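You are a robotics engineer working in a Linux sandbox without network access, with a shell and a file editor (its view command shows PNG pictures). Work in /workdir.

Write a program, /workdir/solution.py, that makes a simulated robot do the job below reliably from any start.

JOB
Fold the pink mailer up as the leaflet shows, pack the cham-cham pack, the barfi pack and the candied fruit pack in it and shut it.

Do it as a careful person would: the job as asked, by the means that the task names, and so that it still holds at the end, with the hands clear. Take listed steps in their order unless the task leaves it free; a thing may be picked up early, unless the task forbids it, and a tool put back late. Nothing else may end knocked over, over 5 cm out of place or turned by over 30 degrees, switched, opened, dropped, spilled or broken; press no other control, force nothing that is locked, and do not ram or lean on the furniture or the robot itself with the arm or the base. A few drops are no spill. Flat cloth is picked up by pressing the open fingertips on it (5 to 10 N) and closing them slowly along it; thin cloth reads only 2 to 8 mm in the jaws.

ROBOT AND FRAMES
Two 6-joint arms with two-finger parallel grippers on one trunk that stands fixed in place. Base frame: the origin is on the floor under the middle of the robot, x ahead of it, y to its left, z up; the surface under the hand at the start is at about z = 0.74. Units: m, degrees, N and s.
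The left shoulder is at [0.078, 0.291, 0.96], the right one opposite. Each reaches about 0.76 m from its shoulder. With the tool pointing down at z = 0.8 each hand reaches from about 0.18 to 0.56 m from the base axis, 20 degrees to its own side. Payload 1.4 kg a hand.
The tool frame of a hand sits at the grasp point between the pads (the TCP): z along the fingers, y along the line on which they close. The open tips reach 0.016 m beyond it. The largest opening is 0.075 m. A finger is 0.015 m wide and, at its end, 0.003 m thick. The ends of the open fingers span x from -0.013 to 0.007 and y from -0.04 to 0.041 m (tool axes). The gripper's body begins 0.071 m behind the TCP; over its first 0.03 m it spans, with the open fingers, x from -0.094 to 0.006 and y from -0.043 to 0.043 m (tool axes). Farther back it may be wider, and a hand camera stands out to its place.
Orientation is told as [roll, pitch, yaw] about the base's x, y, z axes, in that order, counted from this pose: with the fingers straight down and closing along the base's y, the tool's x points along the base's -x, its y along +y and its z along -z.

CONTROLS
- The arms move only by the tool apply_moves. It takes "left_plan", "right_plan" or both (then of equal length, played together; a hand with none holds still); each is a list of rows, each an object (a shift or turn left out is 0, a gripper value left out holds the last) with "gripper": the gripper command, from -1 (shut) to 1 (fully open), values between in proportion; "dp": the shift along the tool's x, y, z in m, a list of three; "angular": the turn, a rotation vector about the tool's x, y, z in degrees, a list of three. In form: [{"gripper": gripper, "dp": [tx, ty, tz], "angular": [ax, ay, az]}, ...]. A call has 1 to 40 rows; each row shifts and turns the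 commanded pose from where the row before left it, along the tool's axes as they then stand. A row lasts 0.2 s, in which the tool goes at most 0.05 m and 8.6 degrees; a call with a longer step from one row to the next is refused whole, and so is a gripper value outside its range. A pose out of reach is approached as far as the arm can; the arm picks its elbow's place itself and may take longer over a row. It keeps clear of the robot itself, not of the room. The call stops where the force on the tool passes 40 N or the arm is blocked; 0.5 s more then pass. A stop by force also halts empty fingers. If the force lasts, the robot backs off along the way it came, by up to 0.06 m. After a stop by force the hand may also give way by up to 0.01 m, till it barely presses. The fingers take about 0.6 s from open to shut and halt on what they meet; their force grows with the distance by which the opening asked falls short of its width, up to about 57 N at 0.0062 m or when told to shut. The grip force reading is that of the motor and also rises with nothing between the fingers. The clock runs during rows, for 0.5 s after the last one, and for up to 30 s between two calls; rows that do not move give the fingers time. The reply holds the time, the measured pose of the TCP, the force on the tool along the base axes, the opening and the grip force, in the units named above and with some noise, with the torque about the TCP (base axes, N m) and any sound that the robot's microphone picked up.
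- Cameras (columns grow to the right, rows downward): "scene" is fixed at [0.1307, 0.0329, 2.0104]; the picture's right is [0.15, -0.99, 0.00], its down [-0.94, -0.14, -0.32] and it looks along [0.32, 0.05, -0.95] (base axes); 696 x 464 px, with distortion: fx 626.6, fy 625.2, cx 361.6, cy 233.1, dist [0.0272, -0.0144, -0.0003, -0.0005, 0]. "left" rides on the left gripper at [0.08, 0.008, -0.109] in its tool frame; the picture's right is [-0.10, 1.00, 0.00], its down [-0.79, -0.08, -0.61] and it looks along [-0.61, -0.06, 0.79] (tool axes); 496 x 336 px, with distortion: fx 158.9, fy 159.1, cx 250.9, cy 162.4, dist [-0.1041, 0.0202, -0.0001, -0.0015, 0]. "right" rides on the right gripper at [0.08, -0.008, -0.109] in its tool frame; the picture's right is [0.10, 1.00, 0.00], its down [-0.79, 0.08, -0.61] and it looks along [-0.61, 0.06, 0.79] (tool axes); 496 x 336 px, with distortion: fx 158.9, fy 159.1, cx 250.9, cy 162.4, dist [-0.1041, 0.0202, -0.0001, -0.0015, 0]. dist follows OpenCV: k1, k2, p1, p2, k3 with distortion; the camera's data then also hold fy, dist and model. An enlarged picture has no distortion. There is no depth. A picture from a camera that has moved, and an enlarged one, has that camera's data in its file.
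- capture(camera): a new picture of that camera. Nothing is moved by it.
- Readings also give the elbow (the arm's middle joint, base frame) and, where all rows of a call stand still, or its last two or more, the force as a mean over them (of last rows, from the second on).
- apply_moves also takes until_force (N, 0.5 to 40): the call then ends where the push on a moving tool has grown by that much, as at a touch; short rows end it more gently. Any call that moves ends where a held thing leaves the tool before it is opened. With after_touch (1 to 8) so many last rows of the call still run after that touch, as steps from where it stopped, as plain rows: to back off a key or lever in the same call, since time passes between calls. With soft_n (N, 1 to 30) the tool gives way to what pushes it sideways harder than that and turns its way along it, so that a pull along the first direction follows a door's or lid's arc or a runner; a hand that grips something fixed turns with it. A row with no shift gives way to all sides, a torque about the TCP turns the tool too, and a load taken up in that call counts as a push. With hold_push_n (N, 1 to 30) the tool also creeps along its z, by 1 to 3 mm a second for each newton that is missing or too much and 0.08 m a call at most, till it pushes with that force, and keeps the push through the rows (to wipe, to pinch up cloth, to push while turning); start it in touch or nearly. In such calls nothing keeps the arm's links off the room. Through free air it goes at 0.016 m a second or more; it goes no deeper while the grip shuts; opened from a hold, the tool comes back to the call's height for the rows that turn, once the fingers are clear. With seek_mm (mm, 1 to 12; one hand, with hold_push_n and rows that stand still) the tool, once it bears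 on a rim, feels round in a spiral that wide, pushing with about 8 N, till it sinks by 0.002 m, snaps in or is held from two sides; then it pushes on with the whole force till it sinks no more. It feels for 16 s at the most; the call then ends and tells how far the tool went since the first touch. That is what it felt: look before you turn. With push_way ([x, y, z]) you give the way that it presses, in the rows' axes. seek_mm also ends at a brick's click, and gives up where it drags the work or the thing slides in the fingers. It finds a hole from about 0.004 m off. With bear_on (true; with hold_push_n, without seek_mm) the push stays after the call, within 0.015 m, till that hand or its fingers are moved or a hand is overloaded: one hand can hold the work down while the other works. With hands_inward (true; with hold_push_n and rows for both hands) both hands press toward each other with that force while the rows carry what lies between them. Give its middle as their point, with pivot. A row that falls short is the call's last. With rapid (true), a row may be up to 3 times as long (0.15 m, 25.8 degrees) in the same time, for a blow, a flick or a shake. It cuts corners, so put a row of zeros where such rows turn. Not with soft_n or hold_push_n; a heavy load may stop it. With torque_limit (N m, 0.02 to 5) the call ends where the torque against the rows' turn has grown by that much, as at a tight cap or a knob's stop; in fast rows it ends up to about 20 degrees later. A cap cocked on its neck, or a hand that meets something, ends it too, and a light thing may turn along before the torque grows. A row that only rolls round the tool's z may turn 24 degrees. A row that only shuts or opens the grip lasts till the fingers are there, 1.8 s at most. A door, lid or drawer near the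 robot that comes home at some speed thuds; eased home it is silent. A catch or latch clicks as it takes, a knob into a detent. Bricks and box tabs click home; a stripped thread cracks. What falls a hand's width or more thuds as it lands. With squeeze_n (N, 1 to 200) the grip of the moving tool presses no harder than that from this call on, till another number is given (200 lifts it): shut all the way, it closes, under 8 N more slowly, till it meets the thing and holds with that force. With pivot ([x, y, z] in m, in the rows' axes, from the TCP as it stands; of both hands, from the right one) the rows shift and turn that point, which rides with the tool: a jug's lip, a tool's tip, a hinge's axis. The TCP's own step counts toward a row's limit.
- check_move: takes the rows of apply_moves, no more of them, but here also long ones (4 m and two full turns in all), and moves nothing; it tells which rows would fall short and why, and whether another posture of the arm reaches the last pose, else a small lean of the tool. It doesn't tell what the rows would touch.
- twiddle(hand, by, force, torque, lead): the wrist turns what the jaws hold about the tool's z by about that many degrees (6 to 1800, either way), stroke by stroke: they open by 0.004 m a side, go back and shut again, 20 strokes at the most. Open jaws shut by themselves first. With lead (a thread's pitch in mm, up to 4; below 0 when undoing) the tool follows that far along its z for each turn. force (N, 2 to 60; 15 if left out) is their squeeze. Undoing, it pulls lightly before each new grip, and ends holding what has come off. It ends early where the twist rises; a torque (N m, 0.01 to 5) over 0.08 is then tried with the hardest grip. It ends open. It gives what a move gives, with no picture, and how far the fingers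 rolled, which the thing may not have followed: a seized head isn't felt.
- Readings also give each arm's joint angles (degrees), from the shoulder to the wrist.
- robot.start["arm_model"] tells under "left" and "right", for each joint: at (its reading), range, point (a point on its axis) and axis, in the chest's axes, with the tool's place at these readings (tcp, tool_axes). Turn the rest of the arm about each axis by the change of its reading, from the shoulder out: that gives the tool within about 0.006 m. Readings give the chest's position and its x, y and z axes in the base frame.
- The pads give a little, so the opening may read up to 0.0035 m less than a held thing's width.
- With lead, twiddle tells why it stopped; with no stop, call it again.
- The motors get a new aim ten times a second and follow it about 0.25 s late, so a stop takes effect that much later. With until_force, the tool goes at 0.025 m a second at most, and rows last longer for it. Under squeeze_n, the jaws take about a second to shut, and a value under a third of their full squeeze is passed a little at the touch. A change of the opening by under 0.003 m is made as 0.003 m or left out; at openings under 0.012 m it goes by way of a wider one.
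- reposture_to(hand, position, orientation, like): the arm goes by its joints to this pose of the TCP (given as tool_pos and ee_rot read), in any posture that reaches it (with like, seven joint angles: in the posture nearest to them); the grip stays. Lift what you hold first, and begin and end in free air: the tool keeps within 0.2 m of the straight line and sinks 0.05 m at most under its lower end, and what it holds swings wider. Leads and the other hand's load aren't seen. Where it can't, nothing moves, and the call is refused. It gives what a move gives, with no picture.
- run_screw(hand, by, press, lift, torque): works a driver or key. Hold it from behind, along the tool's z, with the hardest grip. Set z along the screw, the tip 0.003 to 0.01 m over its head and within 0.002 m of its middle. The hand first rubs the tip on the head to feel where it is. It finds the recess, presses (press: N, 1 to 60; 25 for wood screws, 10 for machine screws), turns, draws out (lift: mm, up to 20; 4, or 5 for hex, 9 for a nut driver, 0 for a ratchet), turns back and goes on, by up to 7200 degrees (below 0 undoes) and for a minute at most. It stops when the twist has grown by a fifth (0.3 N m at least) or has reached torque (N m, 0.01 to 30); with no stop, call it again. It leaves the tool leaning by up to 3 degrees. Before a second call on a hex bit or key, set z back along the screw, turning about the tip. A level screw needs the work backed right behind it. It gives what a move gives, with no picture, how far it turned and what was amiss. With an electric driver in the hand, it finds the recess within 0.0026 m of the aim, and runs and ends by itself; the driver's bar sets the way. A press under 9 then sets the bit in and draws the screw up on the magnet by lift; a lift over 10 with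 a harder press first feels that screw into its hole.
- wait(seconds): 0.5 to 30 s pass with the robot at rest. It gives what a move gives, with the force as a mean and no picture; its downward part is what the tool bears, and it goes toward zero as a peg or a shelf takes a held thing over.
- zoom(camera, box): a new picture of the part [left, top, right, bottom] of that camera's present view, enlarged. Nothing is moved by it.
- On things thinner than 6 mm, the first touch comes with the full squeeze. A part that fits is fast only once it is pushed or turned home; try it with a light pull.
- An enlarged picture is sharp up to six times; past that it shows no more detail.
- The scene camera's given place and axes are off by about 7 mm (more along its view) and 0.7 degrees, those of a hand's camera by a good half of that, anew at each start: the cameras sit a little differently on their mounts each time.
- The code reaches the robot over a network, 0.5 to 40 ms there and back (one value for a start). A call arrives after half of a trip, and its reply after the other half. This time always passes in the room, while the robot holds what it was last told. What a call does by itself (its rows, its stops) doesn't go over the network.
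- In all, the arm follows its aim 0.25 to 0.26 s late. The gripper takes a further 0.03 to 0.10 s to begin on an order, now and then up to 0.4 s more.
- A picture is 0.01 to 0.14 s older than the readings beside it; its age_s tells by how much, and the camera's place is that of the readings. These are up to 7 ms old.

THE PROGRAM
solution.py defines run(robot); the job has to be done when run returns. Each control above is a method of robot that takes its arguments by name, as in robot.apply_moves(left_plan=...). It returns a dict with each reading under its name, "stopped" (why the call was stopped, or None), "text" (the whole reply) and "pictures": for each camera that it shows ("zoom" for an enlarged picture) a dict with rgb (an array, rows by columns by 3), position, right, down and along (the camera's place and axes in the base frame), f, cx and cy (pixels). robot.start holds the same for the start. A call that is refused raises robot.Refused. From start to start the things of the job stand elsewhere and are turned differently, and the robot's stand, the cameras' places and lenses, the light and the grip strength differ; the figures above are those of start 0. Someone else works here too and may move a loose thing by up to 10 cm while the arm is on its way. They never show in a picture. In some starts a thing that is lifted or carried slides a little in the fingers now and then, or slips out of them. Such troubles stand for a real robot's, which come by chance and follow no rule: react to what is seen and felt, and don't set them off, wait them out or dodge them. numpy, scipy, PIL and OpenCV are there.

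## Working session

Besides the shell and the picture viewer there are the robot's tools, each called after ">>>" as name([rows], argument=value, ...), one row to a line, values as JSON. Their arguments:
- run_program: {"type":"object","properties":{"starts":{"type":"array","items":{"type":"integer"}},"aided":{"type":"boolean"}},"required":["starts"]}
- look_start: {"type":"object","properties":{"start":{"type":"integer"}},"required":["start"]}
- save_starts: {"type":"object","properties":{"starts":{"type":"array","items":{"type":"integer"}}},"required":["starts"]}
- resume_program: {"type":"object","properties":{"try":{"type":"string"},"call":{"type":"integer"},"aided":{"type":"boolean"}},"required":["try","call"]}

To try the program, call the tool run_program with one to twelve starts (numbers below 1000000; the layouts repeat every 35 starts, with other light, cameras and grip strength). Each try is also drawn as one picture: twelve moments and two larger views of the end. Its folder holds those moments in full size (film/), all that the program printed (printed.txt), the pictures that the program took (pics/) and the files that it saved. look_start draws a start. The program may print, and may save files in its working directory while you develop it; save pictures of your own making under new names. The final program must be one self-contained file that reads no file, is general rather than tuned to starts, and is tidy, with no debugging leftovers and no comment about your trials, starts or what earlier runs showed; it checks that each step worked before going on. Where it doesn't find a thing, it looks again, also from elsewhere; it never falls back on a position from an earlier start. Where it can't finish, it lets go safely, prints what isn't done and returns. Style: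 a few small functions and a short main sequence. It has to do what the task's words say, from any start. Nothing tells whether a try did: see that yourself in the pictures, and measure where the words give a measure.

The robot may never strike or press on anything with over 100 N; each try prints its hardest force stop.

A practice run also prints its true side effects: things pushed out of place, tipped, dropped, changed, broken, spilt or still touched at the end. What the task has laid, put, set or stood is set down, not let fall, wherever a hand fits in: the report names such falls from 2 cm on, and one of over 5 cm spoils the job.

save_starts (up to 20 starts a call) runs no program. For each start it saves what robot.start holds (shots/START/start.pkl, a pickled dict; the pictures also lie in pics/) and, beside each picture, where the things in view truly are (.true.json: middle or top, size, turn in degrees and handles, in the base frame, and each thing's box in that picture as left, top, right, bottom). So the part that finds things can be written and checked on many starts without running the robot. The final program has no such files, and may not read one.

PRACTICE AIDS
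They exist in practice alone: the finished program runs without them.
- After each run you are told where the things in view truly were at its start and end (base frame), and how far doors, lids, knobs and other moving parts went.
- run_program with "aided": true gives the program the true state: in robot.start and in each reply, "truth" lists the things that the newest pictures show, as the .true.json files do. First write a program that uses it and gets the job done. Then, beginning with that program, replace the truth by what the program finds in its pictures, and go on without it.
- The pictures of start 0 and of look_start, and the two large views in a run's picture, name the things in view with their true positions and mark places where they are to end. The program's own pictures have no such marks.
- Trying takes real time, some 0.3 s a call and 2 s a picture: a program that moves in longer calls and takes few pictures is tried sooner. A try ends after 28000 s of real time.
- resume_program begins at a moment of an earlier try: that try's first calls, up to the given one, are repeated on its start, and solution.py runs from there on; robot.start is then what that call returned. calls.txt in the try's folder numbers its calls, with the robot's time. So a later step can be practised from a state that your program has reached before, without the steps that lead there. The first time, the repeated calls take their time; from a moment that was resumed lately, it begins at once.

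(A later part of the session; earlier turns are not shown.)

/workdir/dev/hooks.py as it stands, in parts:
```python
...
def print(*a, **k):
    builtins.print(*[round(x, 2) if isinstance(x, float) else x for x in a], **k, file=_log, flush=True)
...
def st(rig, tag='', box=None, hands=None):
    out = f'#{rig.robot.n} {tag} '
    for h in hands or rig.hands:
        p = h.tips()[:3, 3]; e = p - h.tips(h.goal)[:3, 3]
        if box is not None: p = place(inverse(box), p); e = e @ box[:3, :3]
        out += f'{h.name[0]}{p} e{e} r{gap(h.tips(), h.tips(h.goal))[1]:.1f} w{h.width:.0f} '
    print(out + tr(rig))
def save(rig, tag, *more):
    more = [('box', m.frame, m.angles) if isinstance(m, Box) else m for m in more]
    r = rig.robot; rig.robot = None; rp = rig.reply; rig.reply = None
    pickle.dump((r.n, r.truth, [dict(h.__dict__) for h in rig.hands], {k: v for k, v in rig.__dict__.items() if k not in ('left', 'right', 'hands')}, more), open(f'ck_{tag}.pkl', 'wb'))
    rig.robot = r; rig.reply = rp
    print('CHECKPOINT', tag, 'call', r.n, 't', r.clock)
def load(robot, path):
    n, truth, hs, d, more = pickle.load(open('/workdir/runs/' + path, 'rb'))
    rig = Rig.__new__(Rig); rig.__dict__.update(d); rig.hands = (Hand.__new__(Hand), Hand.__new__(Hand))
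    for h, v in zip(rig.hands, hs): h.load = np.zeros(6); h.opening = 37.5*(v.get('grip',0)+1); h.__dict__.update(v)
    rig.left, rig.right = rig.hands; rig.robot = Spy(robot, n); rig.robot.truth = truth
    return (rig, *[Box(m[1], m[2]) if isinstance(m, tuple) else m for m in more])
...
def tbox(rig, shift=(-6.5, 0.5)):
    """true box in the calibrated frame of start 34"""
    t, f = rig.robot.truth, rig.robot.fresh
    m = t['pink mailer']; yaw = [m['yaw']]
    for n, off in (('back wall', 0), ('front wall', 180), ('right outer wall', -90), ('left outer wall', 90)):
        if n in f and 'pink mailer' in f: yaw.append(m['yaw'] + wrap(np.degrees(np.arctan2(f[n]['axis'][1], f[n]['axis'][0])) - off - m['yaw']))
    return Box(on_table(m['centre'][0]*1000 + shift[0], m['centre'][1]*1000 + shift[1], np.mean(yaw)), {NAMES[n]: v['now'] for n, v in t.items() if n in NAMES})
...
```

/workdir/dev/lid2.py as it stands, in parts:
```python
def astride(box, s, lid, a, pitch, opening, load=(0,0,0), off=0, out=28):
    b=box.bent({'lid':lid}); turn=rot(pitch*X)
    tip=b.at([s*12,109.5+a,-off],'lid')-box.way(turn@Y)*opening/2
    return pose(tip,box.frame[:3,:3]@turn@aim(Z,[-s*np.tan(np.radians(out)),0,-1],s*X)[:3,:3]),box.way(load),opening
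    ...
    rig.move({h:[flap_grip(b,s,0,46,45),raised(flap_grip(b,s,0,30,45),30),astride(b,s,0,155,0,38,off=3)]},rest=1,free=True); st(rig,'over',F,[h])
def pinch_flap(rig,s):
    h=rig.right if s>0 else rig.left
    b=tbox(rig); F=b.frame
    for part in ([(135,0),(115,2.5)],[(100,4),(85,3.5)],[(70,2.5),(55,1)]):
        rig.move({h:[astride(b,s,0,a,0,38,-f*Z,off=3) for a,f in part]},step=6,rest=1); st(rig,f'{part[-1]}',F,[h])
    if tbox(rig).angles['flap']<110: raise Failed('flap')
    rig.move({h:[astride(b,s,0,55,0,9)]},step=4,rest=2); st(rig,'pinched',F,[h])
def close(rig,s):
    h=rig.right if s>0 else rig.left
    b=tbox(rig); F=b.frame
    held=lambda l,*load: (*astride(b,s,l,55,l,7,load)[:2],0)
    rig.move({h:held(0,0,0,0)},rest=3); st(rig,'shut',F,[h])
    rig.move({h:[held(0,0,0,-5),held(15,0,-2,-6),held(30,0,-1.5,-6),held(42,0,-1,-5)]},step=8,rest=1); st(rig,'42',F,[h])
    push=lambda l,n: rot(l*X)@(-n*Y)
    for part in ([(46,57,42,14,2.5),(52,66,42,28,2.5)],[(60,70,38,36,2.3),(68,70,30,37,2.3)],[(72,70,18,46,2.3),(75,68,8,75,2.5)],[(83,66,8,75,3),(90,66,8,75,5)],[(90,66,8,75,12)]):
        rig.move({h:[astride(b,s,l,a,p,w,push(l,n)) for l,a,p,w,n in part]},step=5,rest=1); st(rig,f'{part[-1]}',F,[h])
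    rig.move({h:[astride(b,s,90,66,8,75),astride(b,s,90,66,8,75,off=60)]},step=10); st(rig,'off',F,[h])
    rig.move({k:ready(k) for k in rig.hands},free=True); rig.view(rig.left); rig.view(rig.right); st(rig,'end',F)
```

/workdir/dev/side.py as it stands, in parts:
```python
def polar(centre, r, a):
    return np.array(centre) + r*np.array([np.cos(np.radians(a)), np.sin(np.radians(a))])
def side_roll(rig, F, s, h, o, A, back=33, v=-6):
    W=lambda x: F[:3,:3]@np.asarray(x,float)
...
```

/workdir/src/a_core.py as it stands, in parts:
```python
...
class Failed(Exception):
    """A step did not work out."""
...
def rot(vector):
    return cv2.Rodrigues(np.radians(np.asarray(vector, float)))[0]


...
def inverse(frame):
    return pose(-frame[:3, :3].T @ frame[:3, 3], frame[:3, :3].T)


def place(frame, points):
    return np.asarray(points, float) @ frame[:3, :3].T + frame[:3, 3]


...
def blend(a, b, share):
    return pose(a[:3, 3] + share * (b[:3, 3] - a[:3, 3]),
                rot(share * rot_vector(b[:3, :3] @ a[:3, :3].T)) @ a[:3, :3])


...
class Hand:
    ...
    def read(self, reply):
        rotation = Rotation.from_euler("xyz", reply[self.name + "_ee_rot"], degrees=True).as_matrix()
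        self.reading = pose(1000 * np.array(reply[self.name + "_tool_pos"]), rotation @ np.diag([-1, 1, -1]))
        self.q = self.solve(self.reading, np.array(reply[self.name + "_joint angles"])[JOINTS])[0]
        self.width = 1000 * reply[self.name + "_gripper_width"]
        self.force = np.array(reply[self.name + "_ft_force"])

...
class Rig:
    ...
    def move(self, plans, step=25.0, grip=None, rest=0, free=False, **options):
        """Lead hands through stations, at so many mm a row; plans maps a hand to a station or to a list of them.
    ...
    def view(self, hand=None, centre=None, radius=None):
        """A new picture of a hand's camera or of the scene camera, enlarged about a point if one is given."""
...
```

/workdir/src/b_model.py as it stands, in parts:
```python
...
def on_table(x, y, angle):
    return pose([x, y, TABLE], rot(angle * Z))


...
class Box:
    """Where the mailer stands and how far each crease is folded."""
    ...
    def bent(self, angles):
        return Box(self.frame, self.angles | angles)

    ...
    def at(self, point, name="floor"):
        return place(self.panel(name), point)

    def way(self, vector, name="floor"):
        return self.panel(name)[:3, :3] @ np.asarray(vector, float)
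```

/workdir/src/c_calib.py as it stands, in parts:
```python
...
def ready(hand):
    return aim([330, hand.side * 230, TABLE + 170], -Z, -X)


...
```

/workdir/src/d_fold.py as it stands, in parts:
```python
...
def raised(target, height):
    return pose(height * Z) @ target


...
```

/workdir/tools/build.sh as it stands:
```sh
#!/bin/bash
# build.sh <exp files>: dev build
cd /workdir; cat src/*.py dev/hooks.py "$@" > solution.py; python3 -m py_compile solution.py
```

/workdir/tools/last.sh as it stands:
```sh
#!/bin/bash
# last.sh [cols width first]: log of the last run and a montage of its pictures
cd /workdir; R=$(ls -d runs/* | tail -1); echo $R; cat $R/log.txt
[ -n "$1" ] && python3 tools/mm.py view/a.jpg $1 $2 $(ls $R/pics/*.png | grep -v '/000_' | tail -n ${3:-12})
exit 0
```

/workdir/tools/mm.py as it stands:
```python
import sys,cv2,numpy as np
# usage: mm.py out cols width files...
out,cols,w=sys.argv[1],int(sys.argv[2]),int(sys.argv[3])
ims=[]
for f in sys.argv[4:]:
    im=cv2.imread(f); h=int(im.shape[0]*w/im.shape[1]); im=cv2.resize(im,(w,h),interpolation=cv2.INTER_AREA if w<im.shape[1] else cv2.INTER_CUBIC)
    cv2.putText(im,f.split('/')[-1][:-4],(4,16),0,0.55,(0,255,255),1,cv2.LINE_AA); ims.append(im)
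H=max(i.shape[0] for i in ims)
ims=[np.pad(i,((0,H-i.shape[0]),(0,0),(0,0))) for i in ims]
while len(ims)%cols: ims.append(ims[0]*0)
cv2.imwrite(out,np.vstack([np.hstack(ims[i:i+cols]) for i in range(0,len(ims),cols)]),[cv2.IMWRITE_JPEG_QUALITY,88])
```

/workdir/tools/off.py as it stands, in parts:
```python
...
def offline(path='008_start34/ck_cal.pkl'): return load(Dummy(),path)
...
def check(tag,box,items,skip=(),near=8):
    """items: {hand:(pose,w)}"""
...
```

View /workdir/runs/053_start34/film.png

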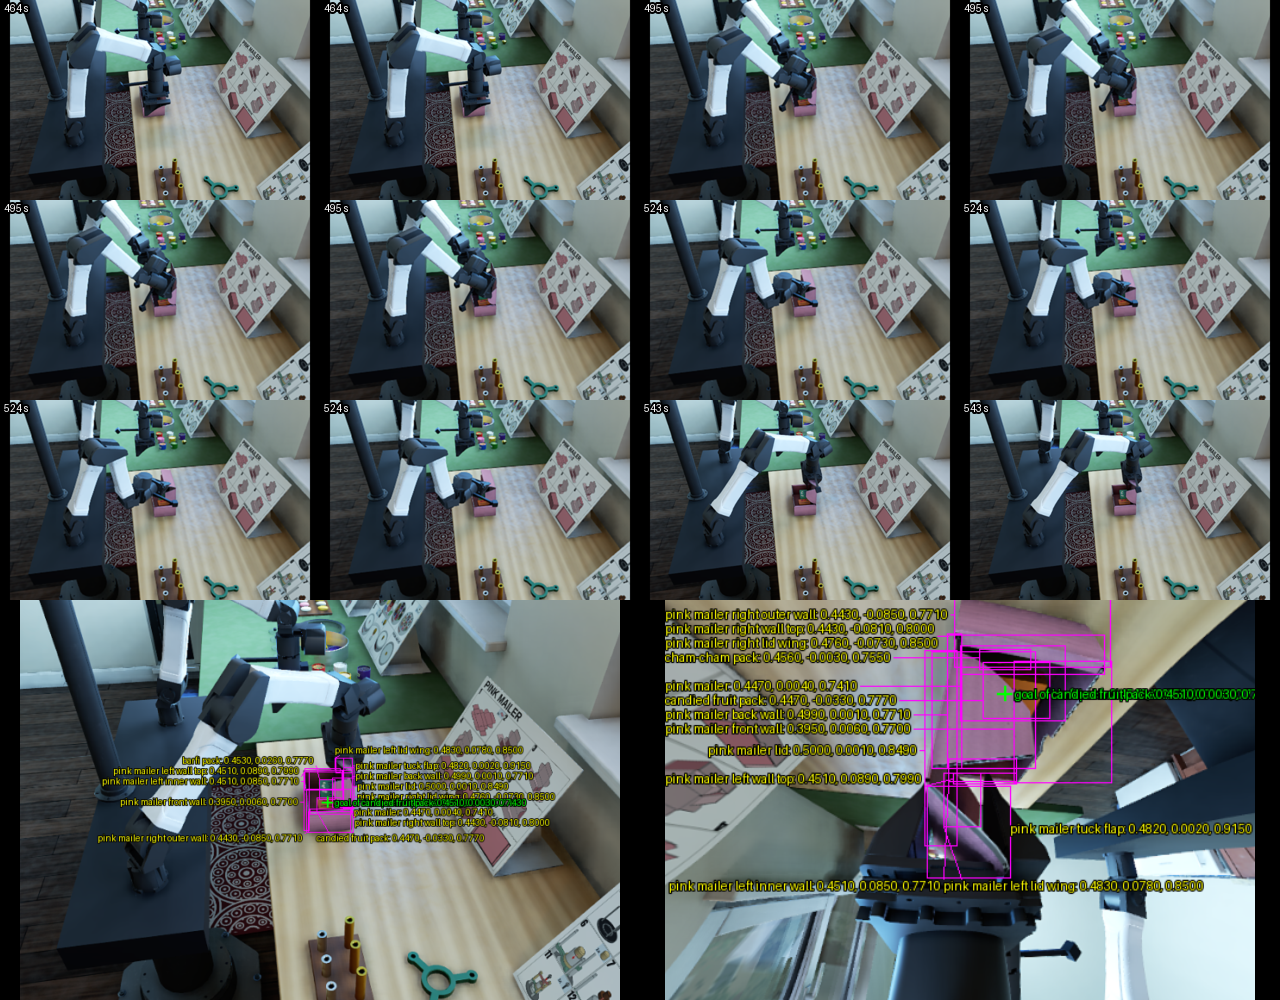

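```bash
cd /workdir; python3 - <<'E'
s=open('dev/lid2.py').read()
a=s.index('def pinch_flap'); b=s.index('def close')
s=s[:a]+'''def pinch_flap(rig,s):
    h=rig.right if s>0 else rig.left
    b=tbox(rig); F=b.frame
    def on(f,n,r=36):
        fwd,up=polar((0,0),r,90-f); way=polar((0,0),n,min(f+15,90))
        return astride(b,s,0,103+up,0,40,(0,-way[0],-way[1]),off=42-fwd)
    rig.move({h:[raised(on(20,0)[0],20),on(20,0)]},grip={h:40},step=12)
    for part in ([(40,0),(55,1.5),(72,3.5)],[(90,4)]):
        rig.move({h:[on(*p) for p in part]},step=6,rest=1); st(rig,f'{part[-1]}',F,[h])
    for part in ([(85,3.5)],[(70,2.5),(55,1)]):
        rig.move({h:[astride(b,s,0,a,0,36,-f*Z,off=2) for a,f in part]},step=6,rest=1); st(rig,f'{part[-1]}',F,[h])
    if tbox(rig).angles['flap']<110: raise Failed('flap')
    rig.move({h:[astride(b,s,0,55,0,9)]},step=4,rest=2); st(rig,'pinched',F,[h])
'''+s[b:]
s='''def polar(centre, r, a):
    return np.array(centre) + r*np.array([np.cos(np.radians(a)), np.sin(np.radians(a))])
'''+s
open('dev/lid2.py','w').write(s)
E
cat > dev/e36.py <<'E'
def exp(robot):
    rig,=load(robot,'053_start34/ck_flap74.pkl'); L,R=rig.hands
    pinch_flap(rig,1); save(rig,'pinched')
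    close(rig,1)
E
tools/build.sh dev/lid.py dev/lid2.py dev/e36.py
```

```text
(no output)
```

>>> resume_program(try="053_start34", call=256, aided=true)

```text
start 34: the program ran to its end; ended at 566 s after 17 calls; force stops 0; side effects: none; picture: runs/054_start34/film.png
truly, at the start (base frame, m): pink mailer middle [0.412, -0.018, 0.741], turned -97.0 degrees; cham-cham pack middle [0.368, -0.308, 0.752], turned -166.0 degrees; pink mailer inside top [0.416, -0.018, 0.743], turned -97.0 degrees; barfi pack middle [0.47, 0.261, 0.75], turned 16.0 degrees; candied fruit pack middle [0.538, -0.327, 0.75], turned 36.0 degrees; pink mailer left front ear middle [0.347, 0.099, 0.741], turned to -0.0 degrees (shut 90.0, open 0.0); pink mailer front wall middle [0.333, -0.007, 0.741], turned to 0.0 degrees (shut 90.0, open 0.0); pink mailer left outer wall middle [0.427, 0.099, 0.741], turned to -0.0 degrees (shut 90.0, open 0.0); pink mailer left wall top middle [0.431, 0.131, 0.741], turned to -0.0 degrees (shut 90.0, open 0.0); pink mailer left inner wall middle [0.435, 0.162, 0.741], turned to -0.0 degrees (shut 90.0, open 0.0); pink mailer right front ear middle [0.321, -0.114, 0.741], turned to -0.0 degrees (shut 90.0, open 0.0); pink mailer left back ear middle [0.504, 0.079, 0.741], turned to 0.0 degrees (shut 90.0, open 0.0); pink mailer right inner wall middle [0.39, -0.197, 0.741], turned to -0.0 degrees (shut 90.0, open 0.0); pink mailer right wall top middle [0.394, -0.166, 0.741], turned to -0.0 degrees (shut 90.0, open 0.0); pink mailer right outer wall middle [0.398, -0.134, 0.741], turned to -0.0 degrees (shut 90.0, open 0.0); pink mailer back wall middle [0.492, -0.028, 0.741], turned to -0.0 degrees (shut 90.0, open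 0.0)
truly, at the end (base frame, m): pink mailer middle [0.387, 0.002, 0.741], turned -95.0 degrees; cham-cham pack middle [0.398, -0.007, 0.755], turned -95.0 degrees; pink mailer inside top [0.391, 0.001, 0.743], turned -95.0 degrees; barfi pack middle [0.397, 0.023, 0.777], turned -97.0 degrees; candied fruit pack middle [0.388, -0.036, 0.777], turned 176.0 degrees; pink mailer right lid wing middle [0.392, -0.075, 0.839], turned to 94.3 degrees (shut 90.0, open 0.0); pink mailer left lid wing middle [0.406, 0.076, 0.839], turned to 91.8 degrees (shut 90.0, open 0.0); pink mailer right wall top middle [0.379, -0.083, 0.8], turned to 90.1 degrees (shut 90.0, open 0.0); pink mailer left wall top middle [0.395, 0.086, 0.799], turned to 92.8 degrees (shut 90.0, open 0.0); pink mailer right outer wall middle [0.379, -0.087, 0.771], turned to 89.5 degrees (shut 90.0, open 0.0); pink mailer left outer wall middle [0.395, 0.09, 0.771], turned to 89.5 degrees (shut 90.0, open 0.0); pink mailer right inner wall middle [0.38, -0.08, 0.771], turned to 89.2 degrees (shut 90.0, open 0.0); pink mailer left inner wall middle [0.395, 0.083, 0.771], turned to 86.5 degrees (shut 90.0, open 0.0); pink mailer tuck flap middle [0.379, 0.002, 0.879], turned to 100.7 degrees (shut 90.0, open 0.0); pink mailer lid middle [0.419, -0.001, 0.846], turned to 20.2 degrees (shut 90.0, open 0.0); steel leg sleeve middle [0.372, -0.427, 0.773], turned -90.0 degrees
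truly, parts that move: pink mailer left front ear turns from 90 (shut) to 0 (open) degrees: -0 at the start, -0 to -0 on the way, -0 at the end; pink mailer front wall turns from 90 (shut) to 0 (open) degrees: 0 at the start, 0 to 89.5 on the way, 89.5 at the end; pink mailer left outer wall turns from 90 (shut) to 0 (open) degrees: -0 at the start, -0 to 89.5 on the way, 89.5 at the end; pink mailer left wall top turns from 90 (shut) to 0 (open) degrees: -0 at the start, -0 to 92.9 on the way, 92.8 at the end; pink mailer left inner wall turns from 90 (shut) to 0 (open) degrees: -0 at the start, -0 to 86.5 on the way, 86.5 at the end; pink mailer right front ear turns from 90 (shut) to 0 (open) degrees: -0 at the start, -0 to -0 on the way, -0 at the end; pink mailer left back ear turns from 90 (shut) to 0 (open) degrees: 0 at the start, 0 to 0 on the way, 0 at the end; pink mailer right inner wall turns from 90 (shut) to 0 (open) degrees: -0 at the start, -0 to 89.2 on the way, 89.2 at the end
```

```bash
cd /workdir; tools/last.sh 3 600 3 2>&1 | head -40
```

```text
runs/054_start34
#258 (72, 3.5) r[ 13.8  37.  173.6] e[ 1.8 -4.1 -0. ] r1.1 w40 [442 1 741 y-91 t0] B91 F90 li86 lw92 lo90 lt93 L10 ri89 rw94 ro90 rt90 T54
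#259 (90, 4) r[ 14.1  32.4 166.4] e[ 2.1 -6.9  3.9] r1.3 w40 [442 1 741 y-91 t0] B91 F90 li86 lw92 lo90 lt93 L11 ri89 rw94 ro90 rt90 T69
#260 (85, 3.5) r[ 14.   26.5 156.8] e[  2.  -10.8  12.3] r1.7 w37 [442 1 741 y-91 t0] B91 F90 li86 lw92 lo90 lt93 L14 ri89 rw94 ro90 rt90 T88
#261 (55, 1) r[ 11.3  31.6 114.1] e[-0.7 -5.6 -0.4] r1.2 w35 [442 1 741 y-91 t0] B91 F90 li86 lw92 lo90 lt93 L5 ri89 rw94 ro90 rt90 T143
#262 pinched r[ 13.3  42.4 112.6] e[ 1.3 -6.3 -1.9] r1.0 w10 [435 2 741 y-91 t0] B90 F90 li86 lw92 lo90 lt93 L2 ri89 rw94 ro90 rt90 T172
CHECKPOINT pinched call 262 t 546.8
#263 shut r[ 12.1  48.  113.6] e[ 0.1 -1.1 -0.9] r0.4 w9 [436 2 742 y-92 t0] B90 F90 li86 lw92 lo90 lt93 L2 ri89 rw94 ro90 rt90 T172
#264 42 r[13.8  7.9 95.9] e[ 1.8 -5.  -3. ] r1.4 w9 [432 1 741 y-91 t0] B91 F90 li86 lw92 lo90 lt93 L43 ri89 rw94 ro90 rt90 T172
#265 (52, 66, 42, 28, 2.5) r[ 11.7 -13.6  92.3] e[-0.3 -3.2  0.5] r0.4 w26 [414 3 741 y-91 t0] B91 F90 li86 lw92 lo90 lt93 L40 ri89 rw94 ro90 rt90 T153
#266 (68, 70, 30, 37, 2.3) r[  9.5 -18.4  90.9] e[-2.5 10.8 13.2] r3.1 w35 [409 5 741 y-91 t0] B91 F90 li86 lw92 lt93 L34 ri89 rw94 ro90 rt90 T141
#267 (75, 68, 8, 75, 2.5) r[  7.4 -36.9  82.3] e[-4.6 14.3  9.2] r3.9 w75 [404 5 741 y-92 t0] B91 F90 li86 lw92 lt93 L34 ri89 rw94 ro90 rt90 T101
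#268 (90, 66, 8, 75, 5) r[  5.4 -33.3  74.4] e[-6.6 18.6 18.9] r4.7 w75 [404 5 741 y-92 t0] B91 F90 li86 lw92 lt93 L35 ri89 rw94 ro90 rt90 T101
#269 (90, 66, 8, 75, 12) r[  6.5 -35.3  71.5] e[-5.5 16.5 15.9] r4.2 w75 [404 5 741 y-92 t0] B91 F90 li86 lw92 lt93 L36 ri89 rw94 ro90 rt90 T101
#270 off r[ 13.6 -50.7 116.2] e[1.6 1.4 0.6] r0.4 w75 [387 2 741 y-95 t0] B91 F90 li86 lw92 lo90 lt93 L20 ri89 rw94 ro90 rt90 T101
#273 end l[-228.8  -97.2  170.6] e[-3.3  5.7  0.6] r0.7 w38 r[234.5 -93.6 171.4] e[0.1 0.4 1.4] r0.3 w75 [387 2 741 y-95 t0] li86 lw92 lo90 lt93 L20 ri89 rw94 ro90 rt90 T101
real 43.24 cpu 0.72
```

```bash
cd /workdir
cat > /tmp/o2.py <<'E'
exec(open('/workdir/tools/off.py').read()); exec(open('/workdir/dev/lid.py').read()); exec(open('/workdir/dev/lid2.py').read())
rig,=offline('054_start34/ck_pinched.pkl'); L,R=rig.hands; b=tbox(rig); print(b.frame[:3,3])
for out in(28,40):
  for l,a,p,w,f in [(0,55,0,9,172),(42,55,42,7,175),(55,55,55,7,175),(64,55,62,7,175),(66,60,55,16,160),(67,66,44,26,140),(68,70,30,37,115),(72,70,18,46,100),(75,68,8,75,100),(90,66,8,75,90)]:
    T,_,w=astride(b,1,l,a,p,w,out=out); check(f'{l},{a},{p},{w} front tip {place(inverse(b.frame),T[:3,3])-rot(p*X)@Y*w/2}',b.bent({'lid':l,'flap':f}),{R:(T,w)},near=16,skip=('lid','flap'))
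E
python3 /tmp/o2.py
```

```text
[428.5   2.5 740. ]
0,55,0,9 front tip [ 12.   43.6 114.5]: r[31, 48, 63, 53, 67, -59]
42,55,42,7 front tip [12.  10.3 96.6]: r[44, 24, 124, -18, 95, -61]
55,55,55,7 front tip [12.   3.  86.4]: r[49, 30, 134, -43, 104, -67]
64,55,62,7 front tip [12.  -0.9 78.6]: r[51, 36, 137, -58, 109, -70] trunk x184
66,60,55,16 front tip [ 12.  -12.2  72. ]: r[50, 31, 136, -46, 106, -66] trunk x186
67,66,44,26 front tip [ 12.  -27.7  68.4]: r[49, 25, 132, -28, 99, -60]
68,70,30,37 front tip [ 12.  -45.2  68.4]: r[46, 23, 124, -8, 90, -55]
72,70,18,46 front tip [ 12.  -58.6  68.1]: r[43, 25, 115, 8, 81, -52]
75,68,8,75 front tip [ 12.  -88.3  67.9]: r[41, 27, 108, 19, 74, -50]
90,66,8,75 front tip [ 12.  -89.   50.3]: r[41, 29, 110, 15, 74, -50]
0,55,0,9 front tip [ 12.   43.6 114.5]: r[27, 42, 77, 39, 55, -59]
42,55,42,7 front tip [12.  10.3 96.6]: r[39, 24, 131, -30, 80, -65]
55,55,55,7 front tip [12.   3.  86.4]: r[43, 30, 140, -55, 88, -70]
64,55,62,7 front tip [12.  -0.9 78.6]: r[45, 37, 142, -69, 92, -74] front:carriage12
66,60,55,16 front tip [ 12.  -12.2  72. ]: r[44, 32, 142, -59, 90, -69]
67,66,44,26 front tip [ 12.  -27.7  68.4]: r[43, 26, 139, -42, 85, -63]
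68,70,30,37 front tip [ 12.  -45.2  68.4]: r[40, 22, 131, -21, 77, -58] front:finger14
72,70,18,46 front tip [ 12.  -58.6  68.1]: r[38, 23, 124, -6, 69, -54]
75,68,8,75 front tip [ 12.  -88.3  67.9]: r[36, 24, 118, 5, 63, -52]
90,66,8,75 front tip [ 12.  -89.   50.3]: r[36, 27, 119, 1, 63, -51]
```

```bash
cd /workdir; python3 - <<'E'
s=open('dev/lid2.py').read()
b=s.index('def close')
s=s[:b]+'''def close(rig,s,G):
    h=rig.right if s>0 else rig.left
    b0=tbox(rig); F=G
    held=lambda l,*load: (*astride(Box(blend(b0.frame,G,l/64),b0.angles),s,l,55,l,7,load)[:2],0)
    rig.move({h:held(0,0,0,0)},rest=3); st(rig,'shut',F,[h])
    rig.move({h:[held(0,0,0,-4),held(15,0,0,-5),held(30,0,0,-4),held(47,0,0,-3),held(64,0,0,-2.5)]},step=8,rest=2); st(rig,'64',F,[h])
    b=tbox(rig)
    push=lambda l,n: rot((l+90)/2*X)@(-n*Y)
    for part in ([(66,60,55,16,2.5),(67,66,44,26,2.5)],[(68,70,30,37,2.5)],[(72,70,18,46,2.5),(75,68,8,75,2.5)],[(83,66,8,75,3),(90,66,8,75,5)],[(90,66,8,75,12)]):
        rig.move({h:[astride(b,s,l,a,p,w,push(l,n)) for l,a,p,w,n in part]},step=5,rest=1); st(rig,f'{part[-1]}',F,[h])
        if tbox(rig).angles['lid']<50: break
    save(rig,'pressed')
    rig.move({h:[astride(b,s,90,66,8,75),astride(b,s,90,66,8,75,off=60)]},step=10); st(rig,'off',F,[h])
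    rig.move({k:ready(k) for k in rig.hands},free=True); rig.view(rig.left); rig.view(rig.right); st(rig,'end',F)
'''
open('dev/lid2.py','w').write(s)
E
cat > dev/e36.py <<'E'
def exp(robot):
    rig,=load(robot,'054_start34/ck_pinched.pkl'); L,R=rig.hands
    close(rig,1,on_table(445,0,-90))
E
tools/build.sh dev/lid.py dev/lid2.py dev/e36.py
```

```text
(no output)
```

>>> resume_program(try="054_start34", call=262, aided=true)

```text
start 34: the program ran to its end; ended at 567 s after 11 calls; force stops 0; side effects: none; picture: runs/055_start34/film.png
truly, at the start (base frame, m): pink mailer middle [0.412, -0.018, 0.741], turned -97.0 degrees; cham-cham pack middle [0.368, -0.308, 0.752], turned -166.0 degrees; pink mailer inside top [0.416, -0.018, 0.743], turned -97.0 degrees; barfi pack middle [0.47, 0.261, 0.75], turned 16.0 degrees; candied fruit pack middle [0.538, -0.327, 0.75], turned 36.0 degrees; pink mailer left front ear middle [0.347, 0.099, 0.741], turned to -0.0 degrees (shut 90.0, open 0.0); pink mailer front wall middle [0.333, -0.007, 0.741], turned to 0.0 degrees (shut 90.0, open 0.0); pink mailer left outer wall middle [0.427, 0.099, 0.741], turned to -0.0 degrees (shut 90.0, open 0.0); pink mailer left wall top middle [0.431, 0.131, 0.741], turned to -0.0 degrees (shut 90.0, open 0.0); pink mailer left inner wall middle [0.435, 0.162, 0.741], turned to -0.0 degrees (shut 90.0, open 0.0); pink mailer right front ear middle [0.321, -0.114, 0.741], turned to -0.0 degrees (shut 90.0, open 0.0); pink mailer left back ear middle [0.504, 0.079, 0.741], turned to 0.0 degrees (shut 90.0, open 0.0); pink mailer right inner wall middle [0.39, -0.197, 0.741], turned to -0.0 degrees (shut 90.0, open 0.0); pink mailer right wall top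 middle [0.394, -0.166, 0.741], turned to -0.0 degrees (shut 90.0, open 0.0); pink mailer right outer wall middle [0.398, -0.134, 0.741], turned to -0.0 degrees (shut 90.0, open 0.0); pink mailer back wall middle [0.492, -0.028, 0.741], turned to -0.0 degrees (shut 90.0, open 0.0)
truly, at the end (base frame, m): pink mailer middle [0.413, 0.002, 0.741], turned -94.0 degrees; cham-cham pack middle [0.426, -0.004, 0.755], turned -93.0 degrees; pink mailer inside top [0.417, 0.002, 0.743], turned -94.0 degrees; barfi pack middle [0.423, 0.024, 0.777], turned -94.0 degrees; candied fruit pack middle [0.416, -0.034, 0.777], turned 176.0 degrees; pink mailer right lid wing middle [0.412, -0.074, 0.829], turned to 94.3 degrees (shut 90.0, open 0.0); pink mailer left lid wing middle [0.424, 0.078, 0.829], turned to 91.8 degrees (shut 90.0, open 0.0); pink mailer right wall top middle [0.406, -0.083, 0.8], turned to 90.1 degrees (shut 90.0, open 0.0); pink mailer left wall top middle [0.42, 0.087, 0.799], turned to 92.8 degrees (shut 90.0, open 0.0); pink mailer right outer wall middle [0.406, -0.086, 0.771], turned to 89.5 degrees (shut 90.0, open 0.0); pink mailer left outer wall middle [0.42, 0.09, 0.771], turned to 89.5 degrees (shut 90.0, open 0.0); pink mailer right inner wall middle [0.407, -0.079, 0.771], turned to 89.2 degrees (shut 90.0, open 0.0); pink mailer left inner wall middle [0.419, 0.083, 0.771], turned to 86.5 degrees (shut 90.0, open 0.0); pink mailer tuck flap middle [0.39, 0.004, 0.864], turned to 101.6 degrees (shut 90.0, open 0.0); steel leg sleeve middle [0.372, -0.427, 0.773], turned -90.0 degrees; brass pillar sleeve middle [0.424, -0.427, 0.789], turned -90.0 degrees
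truly, parts that move: pink mailer left front ear turns from 90 (shut) to 0 (open) degrees: -0 at the start, -0 to 89.5 on the way, 89.5 at the end; pink mailer front wall turns from 90 (shut) to 0 (open) degrees: 0 at the start, 0 to 90.8 on the way, 90.8 at the end; pink mailer left outer wall turns from 90 (shut) to 0 (open) degrees: -0 at the start, -0 to 89.5 on the way, 89.5 at the end; pink mailer left wall top turns from 90 (shut) to 0 (open) degrees: -0 at the start, -0 to 92.9 on the way, 92.8 at the end; pink mailer left inner wall turns from 90 (shut) to 0 (open) degrees: -0 at the start, -0 to 86.5 on the way, 86.5 at the end; pink mailer right front ear turns from 90 (shut) to 0 (open) degrees: -0 at the start, -0 to -0 on the way, -0 at the end; pink mailer left back ear turns from 90 (shut) to 0 (open) degrees: 0 at the start, 0 to 0 on the way, 0 at the end; pink mailer right inner wall turns from 90 (shut) to 0 (open) degrees: -0 at the start, -0 to 89.2 on the way, 89.2 at the end
```

```bash
cd /workdir; tools/last.sh 3 600 3 2>&1 | head -40
```

```text
runs/055_start34
#263 shut r[ 10.3  31.1 113.5] e[-0.1 -1.3 -1. ] r0.4 w9 [436 2 742 y-92 t0] B90 F90 li86 lw92 lt93 L2 ri89 rw94 ro90 rt90 T172
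#264 64 r[10.8 -2.8 80.7] e[-1.2 -3.7 -1. ] r0.5 w9 [448 3 741 y-89 t0] B91 F90 li86 lw92 lt93 L65 ri89 rw94 ro90 rt90 T172
#265 (67, 66, 44, 26, 2.5) r[  7.7 -20.9  82.3] e[-1.   2.4  6.1] r1.2 w26 [432 5 741 y-91 t0] B91 F90 li86 lw92 lt93 L56 ri89 rw94 ro90 rt90 T153
#266 (68, 70, 30, 37, 2.5) r[  6.6 -32.2  81.1] e[-2.2  1.9  4.8] r0.9 w36 [426 4 741 y-92 t0] B91 F90 li86 lw92 lt93 L56 ri89 rw94 ro90 rt90 T142
#267 (75, 68, 8, 75, 2.5) r[  6.6 -44.8  78. ] e[-2.5 11.2  6.2] r2.8 w75 [424 4 741 y-92 t0] B91 F90 li86 lw92 lt93 L56 ri89 rw94 ro90 rt90 T102
#268 (90, 66, 8, 75, 5) r[  4.5 -45.2  73.6] e[-4.7 11.1 19.3] r3.1 w75 [424 4 741 y-92 t0] B91 F90 li86 lw92 lt93 L59 ri89 rw94 ro90 rt90 T102
#269 (90, 66, 8, 75, 12) r[  4.9 -46.3  71.6] e[-4.2 10.  17.4] r3.1 w75 [424 4 741 y-92 t0] B91 F91 li86 lw92 lt93 L59 ri89 rw94 ro90 rt90 T103
CHECKPOINT pressed call 269 t 560.4
#270 off r[ 11.  -55.8 115.4] e[1.9 1.9 1.2] r0.6 w75 [413 2 741 y-94 t0] B91 F91 li86 lw92 lt93 L33 ri89 rw94 ro90 rt90 T102
#273 end l[-233.5 -109.5  170.6] e[-3.5  5.5  0.6] r0.6 w38 r[ 229.2 -115.8  171.8] e[-0.8 -0.8  1.8] r0.3 w75 [413 2 741 y-94 t0] li86 lw92 lo90 lt93 ri89 rw94 ro90 rt90 T102
real 34.15 cpu 0.67
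```

```bash
cd /workdir; python3 - <<'E'
s=open('dev/lid2.py').read()
s=s.replace("[(66,60,55,16,2.5),(67,66,44,26,2.5)],[(68,70,30,37,2.5)],[(72,70,18,46,2.5),(75,68,8,75,2.5)],[(83,66,8,75,3),(90,66,8,75,5)],[(90,66,8,75,12)]","[(67,55,56,12,3.8),(68,55,42,24,3.8)],[(69,55,30,35,3.8),(70,55,18,46,3.8)],[(73,55,8,56,3.8),(76,55,5,75,3.8)],[(83,55,5,75,4),(90,55,5,75,6)],[(90,55,5,75,14)]")
s=s.replace("astride(b,s,90,66,8,75)","astride(b,s,90,55,5,75)").replace("astride(b,s,90,66,8,75,off=60)","astride(b,s,90,55,5,75,off=60)").replace("rot((l+90)/2*X)@(-n*Y)","-n*Z")
open('dev/lid2.py','w').write(s)
E
tools/build.sh dev/lid.py dev/lid2.py dev/e36.py
```

```text
(no output)
```

>>> resume_program(try="054_start34", call=262, aided=true)

```text
start 34: the program ran to its end; ended at 567 s after 11 calls; force stops 0; side effects: none; picture: runs/056_start34/film.png
truly, at the start (base frame, m): pink mailer middle [0.412, -0.018, 0.741], turned -97.0 degrees; cham-cham pack middle [0.368, -0.308, 0.752], turned -166.0 degrees; pink mailer inside top [0.416, -0.018, 0.743], turned -97.0 degrees; barfi pack middle [0.47, 0.261, 0.75], turned 16.0 degrees; candied fruit pack middle [0.538, -0.327, 0.75], turned 36.0 degrees; pink mailer left front ear middle [0.347, 0.099, 0.741], turned to -0.0 degrees (shut 90.0, open 0.0); pink mailer front wall middle [0.333, -0.007, 0.741], turned to 0.0 degrees (shut 90.0, open 0.0); pink mailer left outer wall middle [0.427, 0.099, 0.741], turned to -0.0 degrees (shut 90.0, open 0.0); pink mailer left wall top middle [0.431, 0.131, 0.741], turned to -0.0 degrees (shut 90.0, open 0.0); pink mailer left inner wall middle [0.435, 0.162, 0.741], turned to -0.0 degrees (shut 90.0, open 0.0); pink mailer right front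 ear middle [0.321, -0.114, 0.741], turned to -0.0 degrees (shut 90.0, open 0.0); pink mailer left back ear middle [0.504, 0.079, 0.741], turned to 0.0 degrees (shut 90.0, open 0.0); pink mailer right inner wall middle [0.39, -0.197, 0.741], turned to -0.0 degrees (shut 90.0, open 0.0); pink mailer right wall top middle [0.394, -0.166, 0.741], turned to -0.0 degrees (shut 90.0, open 0.0); pink mailer right outer wall middle [0.398, -0.134, 0.741], turned to -0.0 degrees (shut 90.0, open 0.0); pink mailer back wall middle [0.492, -0.028, 0.741], turned to -0.0 degrees (shut 90.0, open 0.0)
truly, at the end (base frame, m): pink mailer middle [0.443, 0.003, 0.741], turned -90.0 degrees; cham-cham pack middle [0.454, -0.003, 0.755], turned -89.0 degrees; barfi pack middle [0.449, 0.025, 0.777], turned -91.0 degrees; candied fruit pack middle [0.446, -0.034, 0.777], turned -179.0 degrees; pink mailer left lid wing middle [0.441, 0.079, 0.812], turned to 91.9 degrees (shut 90.0, open 0.0); pink mailer left wall top middle [0.443, 0.088, 0.799], turned to 92.8 degrees (shut 90.0, open 0.0); pink mailer right lid wing middle [0.44, -0.072, 0.812], turned to 94.3 degrees (shut 90.0, open 0.0); pink mailer right wall top middle [0.443, -0.082, 0.8], turned to 90.1 degrees (shut 90.0, open 0.0); pink mailer left outer wall middle [0.443, 0.092, 0.771], turned to 89.5 degrees (shut 90.0, open 0.0); pink mailer right outer wall middle [0.443, -0.086, 0.771], turned to 89.5 degrees (shut 90.0, open 0.0); pink mailer left inner wall middle [0.443, 0.084, 0.771], turned to 86.5 degrees (shut 90.0, open 0.0); pink mailer right inner wall middle [0.443, -0.078, 0.771], turned to 89.2 degrees (shut 90.0, open 0.0); pink mailer tuck flap middle [0.402, 0.003, 0.834], turned to 101.6 degrees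 (shut 90.0, open 0.0); steel leg sleeve middle [0.372, -0.427, 0.773], turned -90.0 degrees; brass pillar sleeve middle [0.424, -0.427, 0.789], turned -90.0 degrees; pink mailer lid middle [0.453, 0.003, 0.829], turned to 53.1 degrees (shut 90.0, open 0.0)
truly, parts that move: pink mailer left front ear turns from 90 (shut) to 0 (open) degrees: -0 at the start, -0 to -0 on the way, -0 at the end; pink mailer front wall turns from 90 (shut) to 0 (open) degrees: 0 at the start, 0 to 89.5 on the way, 89.4 at the end; pink mailer left outer wall turns from 90 (shut) to 0 (open) degrees: -0 at the start, -0 to 89.5 on the way, 89.5 at the end; pink mailer left wall top turns from 90 (shut) to 0 (open) degrees: -0 at the start, -0 to 92.8 on the way, 92.8 at the end; pink mailer left inner wall turns from 90 (shut) to 0 (open) degrees: -0 at the start, -0 to 86.5 on the way, 86.5 at the end; pink mailer right front ear turns from 90 (shut) to 0 (open) degrees: -0 at the start, -0 to -0 on the way, -0 at the end; pink mailer left back ear turns from 90 (shut) to 0 (open) degrees: 0 at the start, 0 to 0 on the way, 0 at the end; pink mailer right inner wall turns from 90 (shut) to 0 (open) degrees: -0 at the start, -0 to 89.2 on the way, 89.2 at the end
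```

```bash
cd /workdir; tools/last.sh 3 600 3 2>&1 | head -40
```

```text
runs/056_start34
#263 shut r[ 10.3  31.1 113.5] e[-0.1 -1.3 -1. ] r0.4 w9 [436 2 742 y-92 t0] B90 F90 li86 lw92 lt93 L2 ri89 rw94 ro90 rt90 T172
#264 64 r[10.8 -2.8 80.7] e[-1.2 -3.7 -1. ] r0.5 w9 [448 3 741 y-89 t0] B91 F90 li86 lw92 lt93 L65 ri89 rw94 ro90 rt90 T172
#265 (68, 55, 42, 24, 3.8) r[  9.5 -10.   77.3] e[0.9 3.  5. ] r1.6 w23 [445 3 741 y-90 t0] B91 F90 li86 lw92 lt93 L65 ri89 rw94 ro90 rt90 T158
#266 (70, 55, 18, 46, 3.8) r[  9.3 -20.   74.5] e[0.5 6.7 3.1] r1.8 w46 [444 3 741 y-90 t0] B91 F90 li86 lw92 lt93 L65 ri89 rw94 ro90 rt90 T127
#267 (76, 55, 5, 75, 3.8) r[  7.5 -30.1  73.2] e[-1.5 13.8  3.4] r3.6 w75 [444 3 741 y-90 t0] B91 F90 li86 lw92 lt93 L68 ri89 rw94 ro90 rt90 T104
#268 (90, 55, 5, 75, 6) r[  7.3 -34.6  58. ] e[-1.7 10.9  1.5] r2.8 w75 [444 3 741 y-90 t0] B91 F89 li86 lw92 lt93 L92 ri89 rw94 ro90 rt90 T101
#269 (90, 55, 5, 75, 14) r[  8.3 -36.8  55.8] e[-0.7  8.8 -0.6] r2.4 w75 [444 3 741 y-90 t0] B91 F89 li86 lw92 lt93 L92 ri89 rw94 ro90 rt90 T101
CHECKPOINT pressed call 269 t 560.5
#270 off r[  9.8 -47.7 116.2] e[ 0.8 -0.8 -0.2] r0.4 w75 [443 3 741 y-90 t0] B91 F89 li86 lw92 lt93 L53 ri89 rw94 ro90 rt90 T102
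#273 end l[-233.2 -109.5  170.6] e[-3.2  5.5  0.6] r0.7 w38 r[ 229.9 -115.2  170.2] e[-0.1 -0.2  0.2] r0.2 w75 [443 3 741 y-90 t0] li86 lw92 lo90 lt93 L53 ri89 rw94 ro90 rt90 T102
real 29.21 cpu 0.73
```

```bash
cd /workdir
cat >> dev/lid2.py <<'E'
def wedged(box,s,lid,flap,df,dl,load,out=28):
    b=box.bent({'lid':lid,'flap':flap})
    back,front=(place(inverse(box.frame),p) for p in(b.at([0,209-dl,0],'lid'),b.at([0,209+df,0],'flap')))
    chord=back-front
    return astride(box,s,lid,99.5-dl,np.degrees(np.arctan2(chord[2],chord[1])),np.linalg.norm(chord),(0,*load))
def close2(rig,s):
    h=rig.right if s>0 else rig.left
    b=tbox(rig); F=b.frame
    def on(f,n,r=36):
        fwd,up=polar((0,0),r,90-f); way=polar((0,0),n,min(f+15,90))
        return astride(b,s,0,103+up,0,38,(0,-way[0],-way[1]),off=40-fwd)
    rig.move({h:[raised(on(20,0)[0],20),on(20,0)]},grip={h:38},step=12)
    rig.move({h:[on(*p) for p in [(40,0),(55,1.5),(72,3.5)]]},step=6,rest=1); st(rig,'72',F,[h])
    for part in ([(12,80,36,2,(-0.8,-5)),(16,95,36,9,(-0.5,-5.5))],[(22,106,35,18,(0,-5.5)),(27,116,34,28,(0.5,-5.5))],[(40,117,34,30,(1,-4.5)),(54,117,34,31,(1,-4))],[(62,117,34,33,(1,-4)),(70,115,30,38,(1,-4))]):
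        rig.move({h:[wedged(b,s,*p) for p in part]},step=6,rest=1); st(rig,f'{part[-1]}',F,[h])
    for part in ([(74,60,12,50,4),(77,58,5,75,4)],[(83,58,5,75,5),(90,58,5,75,7)],[(90,58,5,75,14)]):
        if tbox(rig).angles['lid']<55: break
        rig.move({h:[astride(b,s,l,a,p,w,-n*Z) for l,a,p,w,n in part]},step=5,rest=1); st(rig,f'{part[-1]}',F,[h])
    save(rig,'pressed'); rig.robot.wait(seconds=8)
    rig.move({h:[astride(b,s,90,58,5,75),astride(b,s,90,58,5,75,off=60)]},step=10); st(rig,'off',F,[h])
    rig.move({k:ready(k) for k in rig.hands},free=True); rig.view(rig.left); rig.view(rig.right); st(rig,'end',F)
E
cat > dev/e36.py <<'E'
def exp(robot):
    rig,=load(robot,'053_start34/ck_flap74.pkl'); L,R=rig.hands
    close2(rig,1)
E
tools/build.sh dev/lid.py dev/lid2.py dev/e36.py
```

```text
(no output)
```

>>> resume_program(try="053_start34", call=256, aided=true)

```text
start 34: the program ran to its end; ended at 569 s after 14 calls; force stops 0; side effects: none; picture: runs/057_start34/film.png
truly, at the start (base frame, m): pink mailer middle [0.412, -0.018, 0.741], turned -97.0 degrees; cham-cham pack middle [0.368, -0.308, 0.752], turned -166.0 degrees; pink mailer inside top [0.416, -0.018, 0.743], turned -97.0 degrees; barfi pack middle [0.47, 0.261, 0.75], turned 16.0 degrees; candied fruit pack middle [0.538, -0.327, 0.75], turned 36.0 degrees; pink mailer left front ear middle [0.347, 0.099, 0.741], turned to -0.0 degrees (shut 90.0, open 0.0); pink mailer front wall middle [0.333, -0.007, 0.741], turned to 0.0 degrees (shut 90.0, open 0.0); pink mailer left outer wall middle [0.427, 0.099, 0.741], turned to -0.0 degrees (shut 90.0, open 0.0); pink mailer left wall top middle [0.431, 0.131, 0.741], turned to -0.0 degrees (shut 90.0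, open 0.0); pink mailer left inner wall middle [0.435, 0.162, 0.741], turned to -0.0 degrees (shut 90.0, open 0.0); pink mailer right front ear middle [0.321, -0.114, 0.741], turned to -0.0 degrees (shut 90.0, open 0.0); pink mailer left back ear middle [0.504, 0.079, 0.741], turned to 0.0 degrees (shut 90.0, open 0.0); pink mailer right inner wall middle [0.39, -0.197, 0.741], turned to -0.0 degrees (shut 90.0, open 0.0); pink mailer right wall top middle [0.394, -0.166, 0.741], turned to -0.0 degrees (shut 90.0, open 0.0); pink mailer right outer wall middle [0.398, -0.134, 0.741], turned to -0.0 degrees (shut 90.0, open 0.0); pink mailer back wall middle [0.492, -0.028, 0.741], turned to -0.0 degrees (shut 90.0, open 0.0)
truly, at the end (base frame, m): pink mailer middle [0.462, 0.0, 0.741], turned -85.0 degrees; cham-cham pack middle [0.471, -0.005, 0.755], turned -84.0 degrees; pink mailer inside top [0.466, 0.0, 0.743], turned -85.0 degrees; barfi pack middle [0.463, 0.023, 0.777], turned -86.0 degrees; candied fruit pack middle [0.465, -0.036, 0.777], turned -174.0 degrees; pink mailer left lid wing middle [0.452, 0.075, 0.811], turned to 91.9 degrees (shut 90.0, open 0.0); pink mailer left wall top middle [0.454, 0.084, 0.799], turned to 92.9 degrees (shut 90.0, open 0.0); pink mailer right lid wing middle [0.466, -0.076, 0.811], turned to 94.3 degrees (shut 90.0, open 0.0); pink mailer right wall top middle [0.469, -0.085, 0.8], turned to 90.2 degrees (shut 90.0, open 0.0); pink mailer left outer wall middle [0.454, 0.088, 0.771], turned to 89.5 degrees (shut 90.0, open 0.0); pink mailer tuck flap middle [0.405, -0.005, 0.858], turned to 32.6 degrees (shut 90.0, open 0.0); pink mailer left inner wall middle [0.455, 0.081, 0.771], turned to 86.4 degrees (shut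 90.0, open 0.0); pink mailer right outer wall middle [0.47, -0.089, 0.771], turned to 89.5 degrees (shut 90.0, open 0.0); steel leg sleeve middle [0.372, -0.427, 0.773], turned -90.0 degrees; brass pillar sleeve middle [0.424, -0.427, 0.789], turned -90.0 degrees; pink mailer lid middle [0.471, 0.0, 0.828], turned to 53.9 degrees (shut 90.0, open 0.0)
truly, parts that move: pink mailer left front ear turns from 90 (shut) to 0 (open) degrees: -0 at the start, -0 to 89.5 on the way, 89.5 at the end; pink mailer front wall turns from 90 (shut) to 0 (open) degrees: 0 at the start, 0 to 91.3 on the way, 90.8 at the end; pink mailer left outer wall turns from 90 (shut) to 0 (open) degrees: -0 at the start, -0 to 89.5 on the way, 89.5 at the end; pink mailer left wall top turns from 90 (shut) to 0 (open) degrees: -0 at the start, -0 to 92.9 on the way, 92.9 at the end; pink mailer left inner wall turns from 90 (shut) to 0 (open) degrees: -0 at the start, -0 to 86.4 on the way, 86.4 at the end; pink mailer right front ear turns from 90 (shut) to 0 (open) degrees: -0 at the start, -0 to -0 on the way, -0 at the end; pink mailer left back ear turns from 90 (shut) to 0 (open) degrees: 0 at the start, 0 to 0 on the way, 0 at the end; pink mailer right inner wall turns from 90 (shut) to 0 (open) degrees: -0 at the start, -0 to 89.1 on the way, 89.1 at the end
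```

```bash
cd /workdir; tools/last.sh 3 600 3 2>&1 | head -40
```

```text
runs/057_start34
#258 72 r[ 13.5  36.3 174.5] e[ 1.5 -3.7  0.9] r0.7 w37 [442 1 741 y-91 t0] B91 F90 li86 lw92 lt93 L9 ri89 rw94 ro90 rt90 T54
#259 (16, 95, 36, 9, (-0.5, -5.5)) r[ 16.3 -16.5 132.2] e[  4.3 -25.7 -13.2] r6.3 w37 [443 1 741 y-90 t0] B91 F90 li86 lw92 lt93 L42 ri89 rw94 ro90 rt90 T61
#260 (27, 116, 34, 28, (0.5, -5.5)) r[ 22.  -18.6 105.6] e[  9.9 -21.3 -17.4] r5.7 w37 [456 -1 741 y-86 t0] B91 F90 lfe89 lw92 lt93 L59 ri89 rw94 ro90 rt90 T53
#261 (54, 117, 34, 31, (1, -4)) r[ 22.2 -29.   79.9] e[ 10.2  -9.8 -13.1] r3.6 w37 [460 -1 741 y-85 t0] B91 F90 lfe89 lw92 lt93 L78 ri89 rw94 ro90 rt90 T49
#262 (70, 115, 30, 38, (1, -4)) r[ 23.3 -32.3  61.9] e[ 11.3  -9.1 -11. ] r3.1 w40 [461 -1 741 y-85 t0] B91 F90 lfe89 lw92 lt93 L86 ri89 rw94 ro90 rt90 T43
#263 (77, 58, 5, 75, 4) r[ 19.1 -41.3  65.3] e[ 7.1  0.6 -5.5] r1.7 w75 [462 0 741 y-85 t0] B91 F90 lfe89 li86 lw92 lt93 L86 ri89 rw94 ro90 rt90 T37
#264 (90, 58, 5, 75, 7) r[ 17.2 -42.7  63.3] e[5.2 1.  5.5] r1.6 w75 [462 0 741 y-85 t0] B91 F90 lfe89 li86 lw92 lt93 L87 ri89 rw94 ro90 rt90 T28
#265 (90, 58, 5, 75, 14) r[ 17.6 -43.9  61.1] e[ 5.6 -0.2  3.3] r1.6 w75 [462 0 741 y-85 t0] B91 F90 lfe89 li86 lw92 lt93 L87 ri89 rw94 ro90 rt90 T24
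CHECKPOINT pressed call 265 t 554.2
#267 off r[ 13.3 -41.6 118.6] e[1.3 2.1 0.7] r0.6 w75 [462 0 741 y-85 t0] B91 F91 lfe90 li86 lw92 lt93 L54 ri89 rw94 ro90 rt90 T33
#270 end l[-230.6 -102.4  170.7] e[-3.4  5.8  0.7] r0.6 w38 r[ 232.7 -101.9  172.2] e[-0.   0.9  2.2] r0.3 w75 [462 0 741 y-85 t0] li86 lw92 lo90 lt93 L54 rw94 ro90 rt90 T33
real 42.52 cpu 0.9
```

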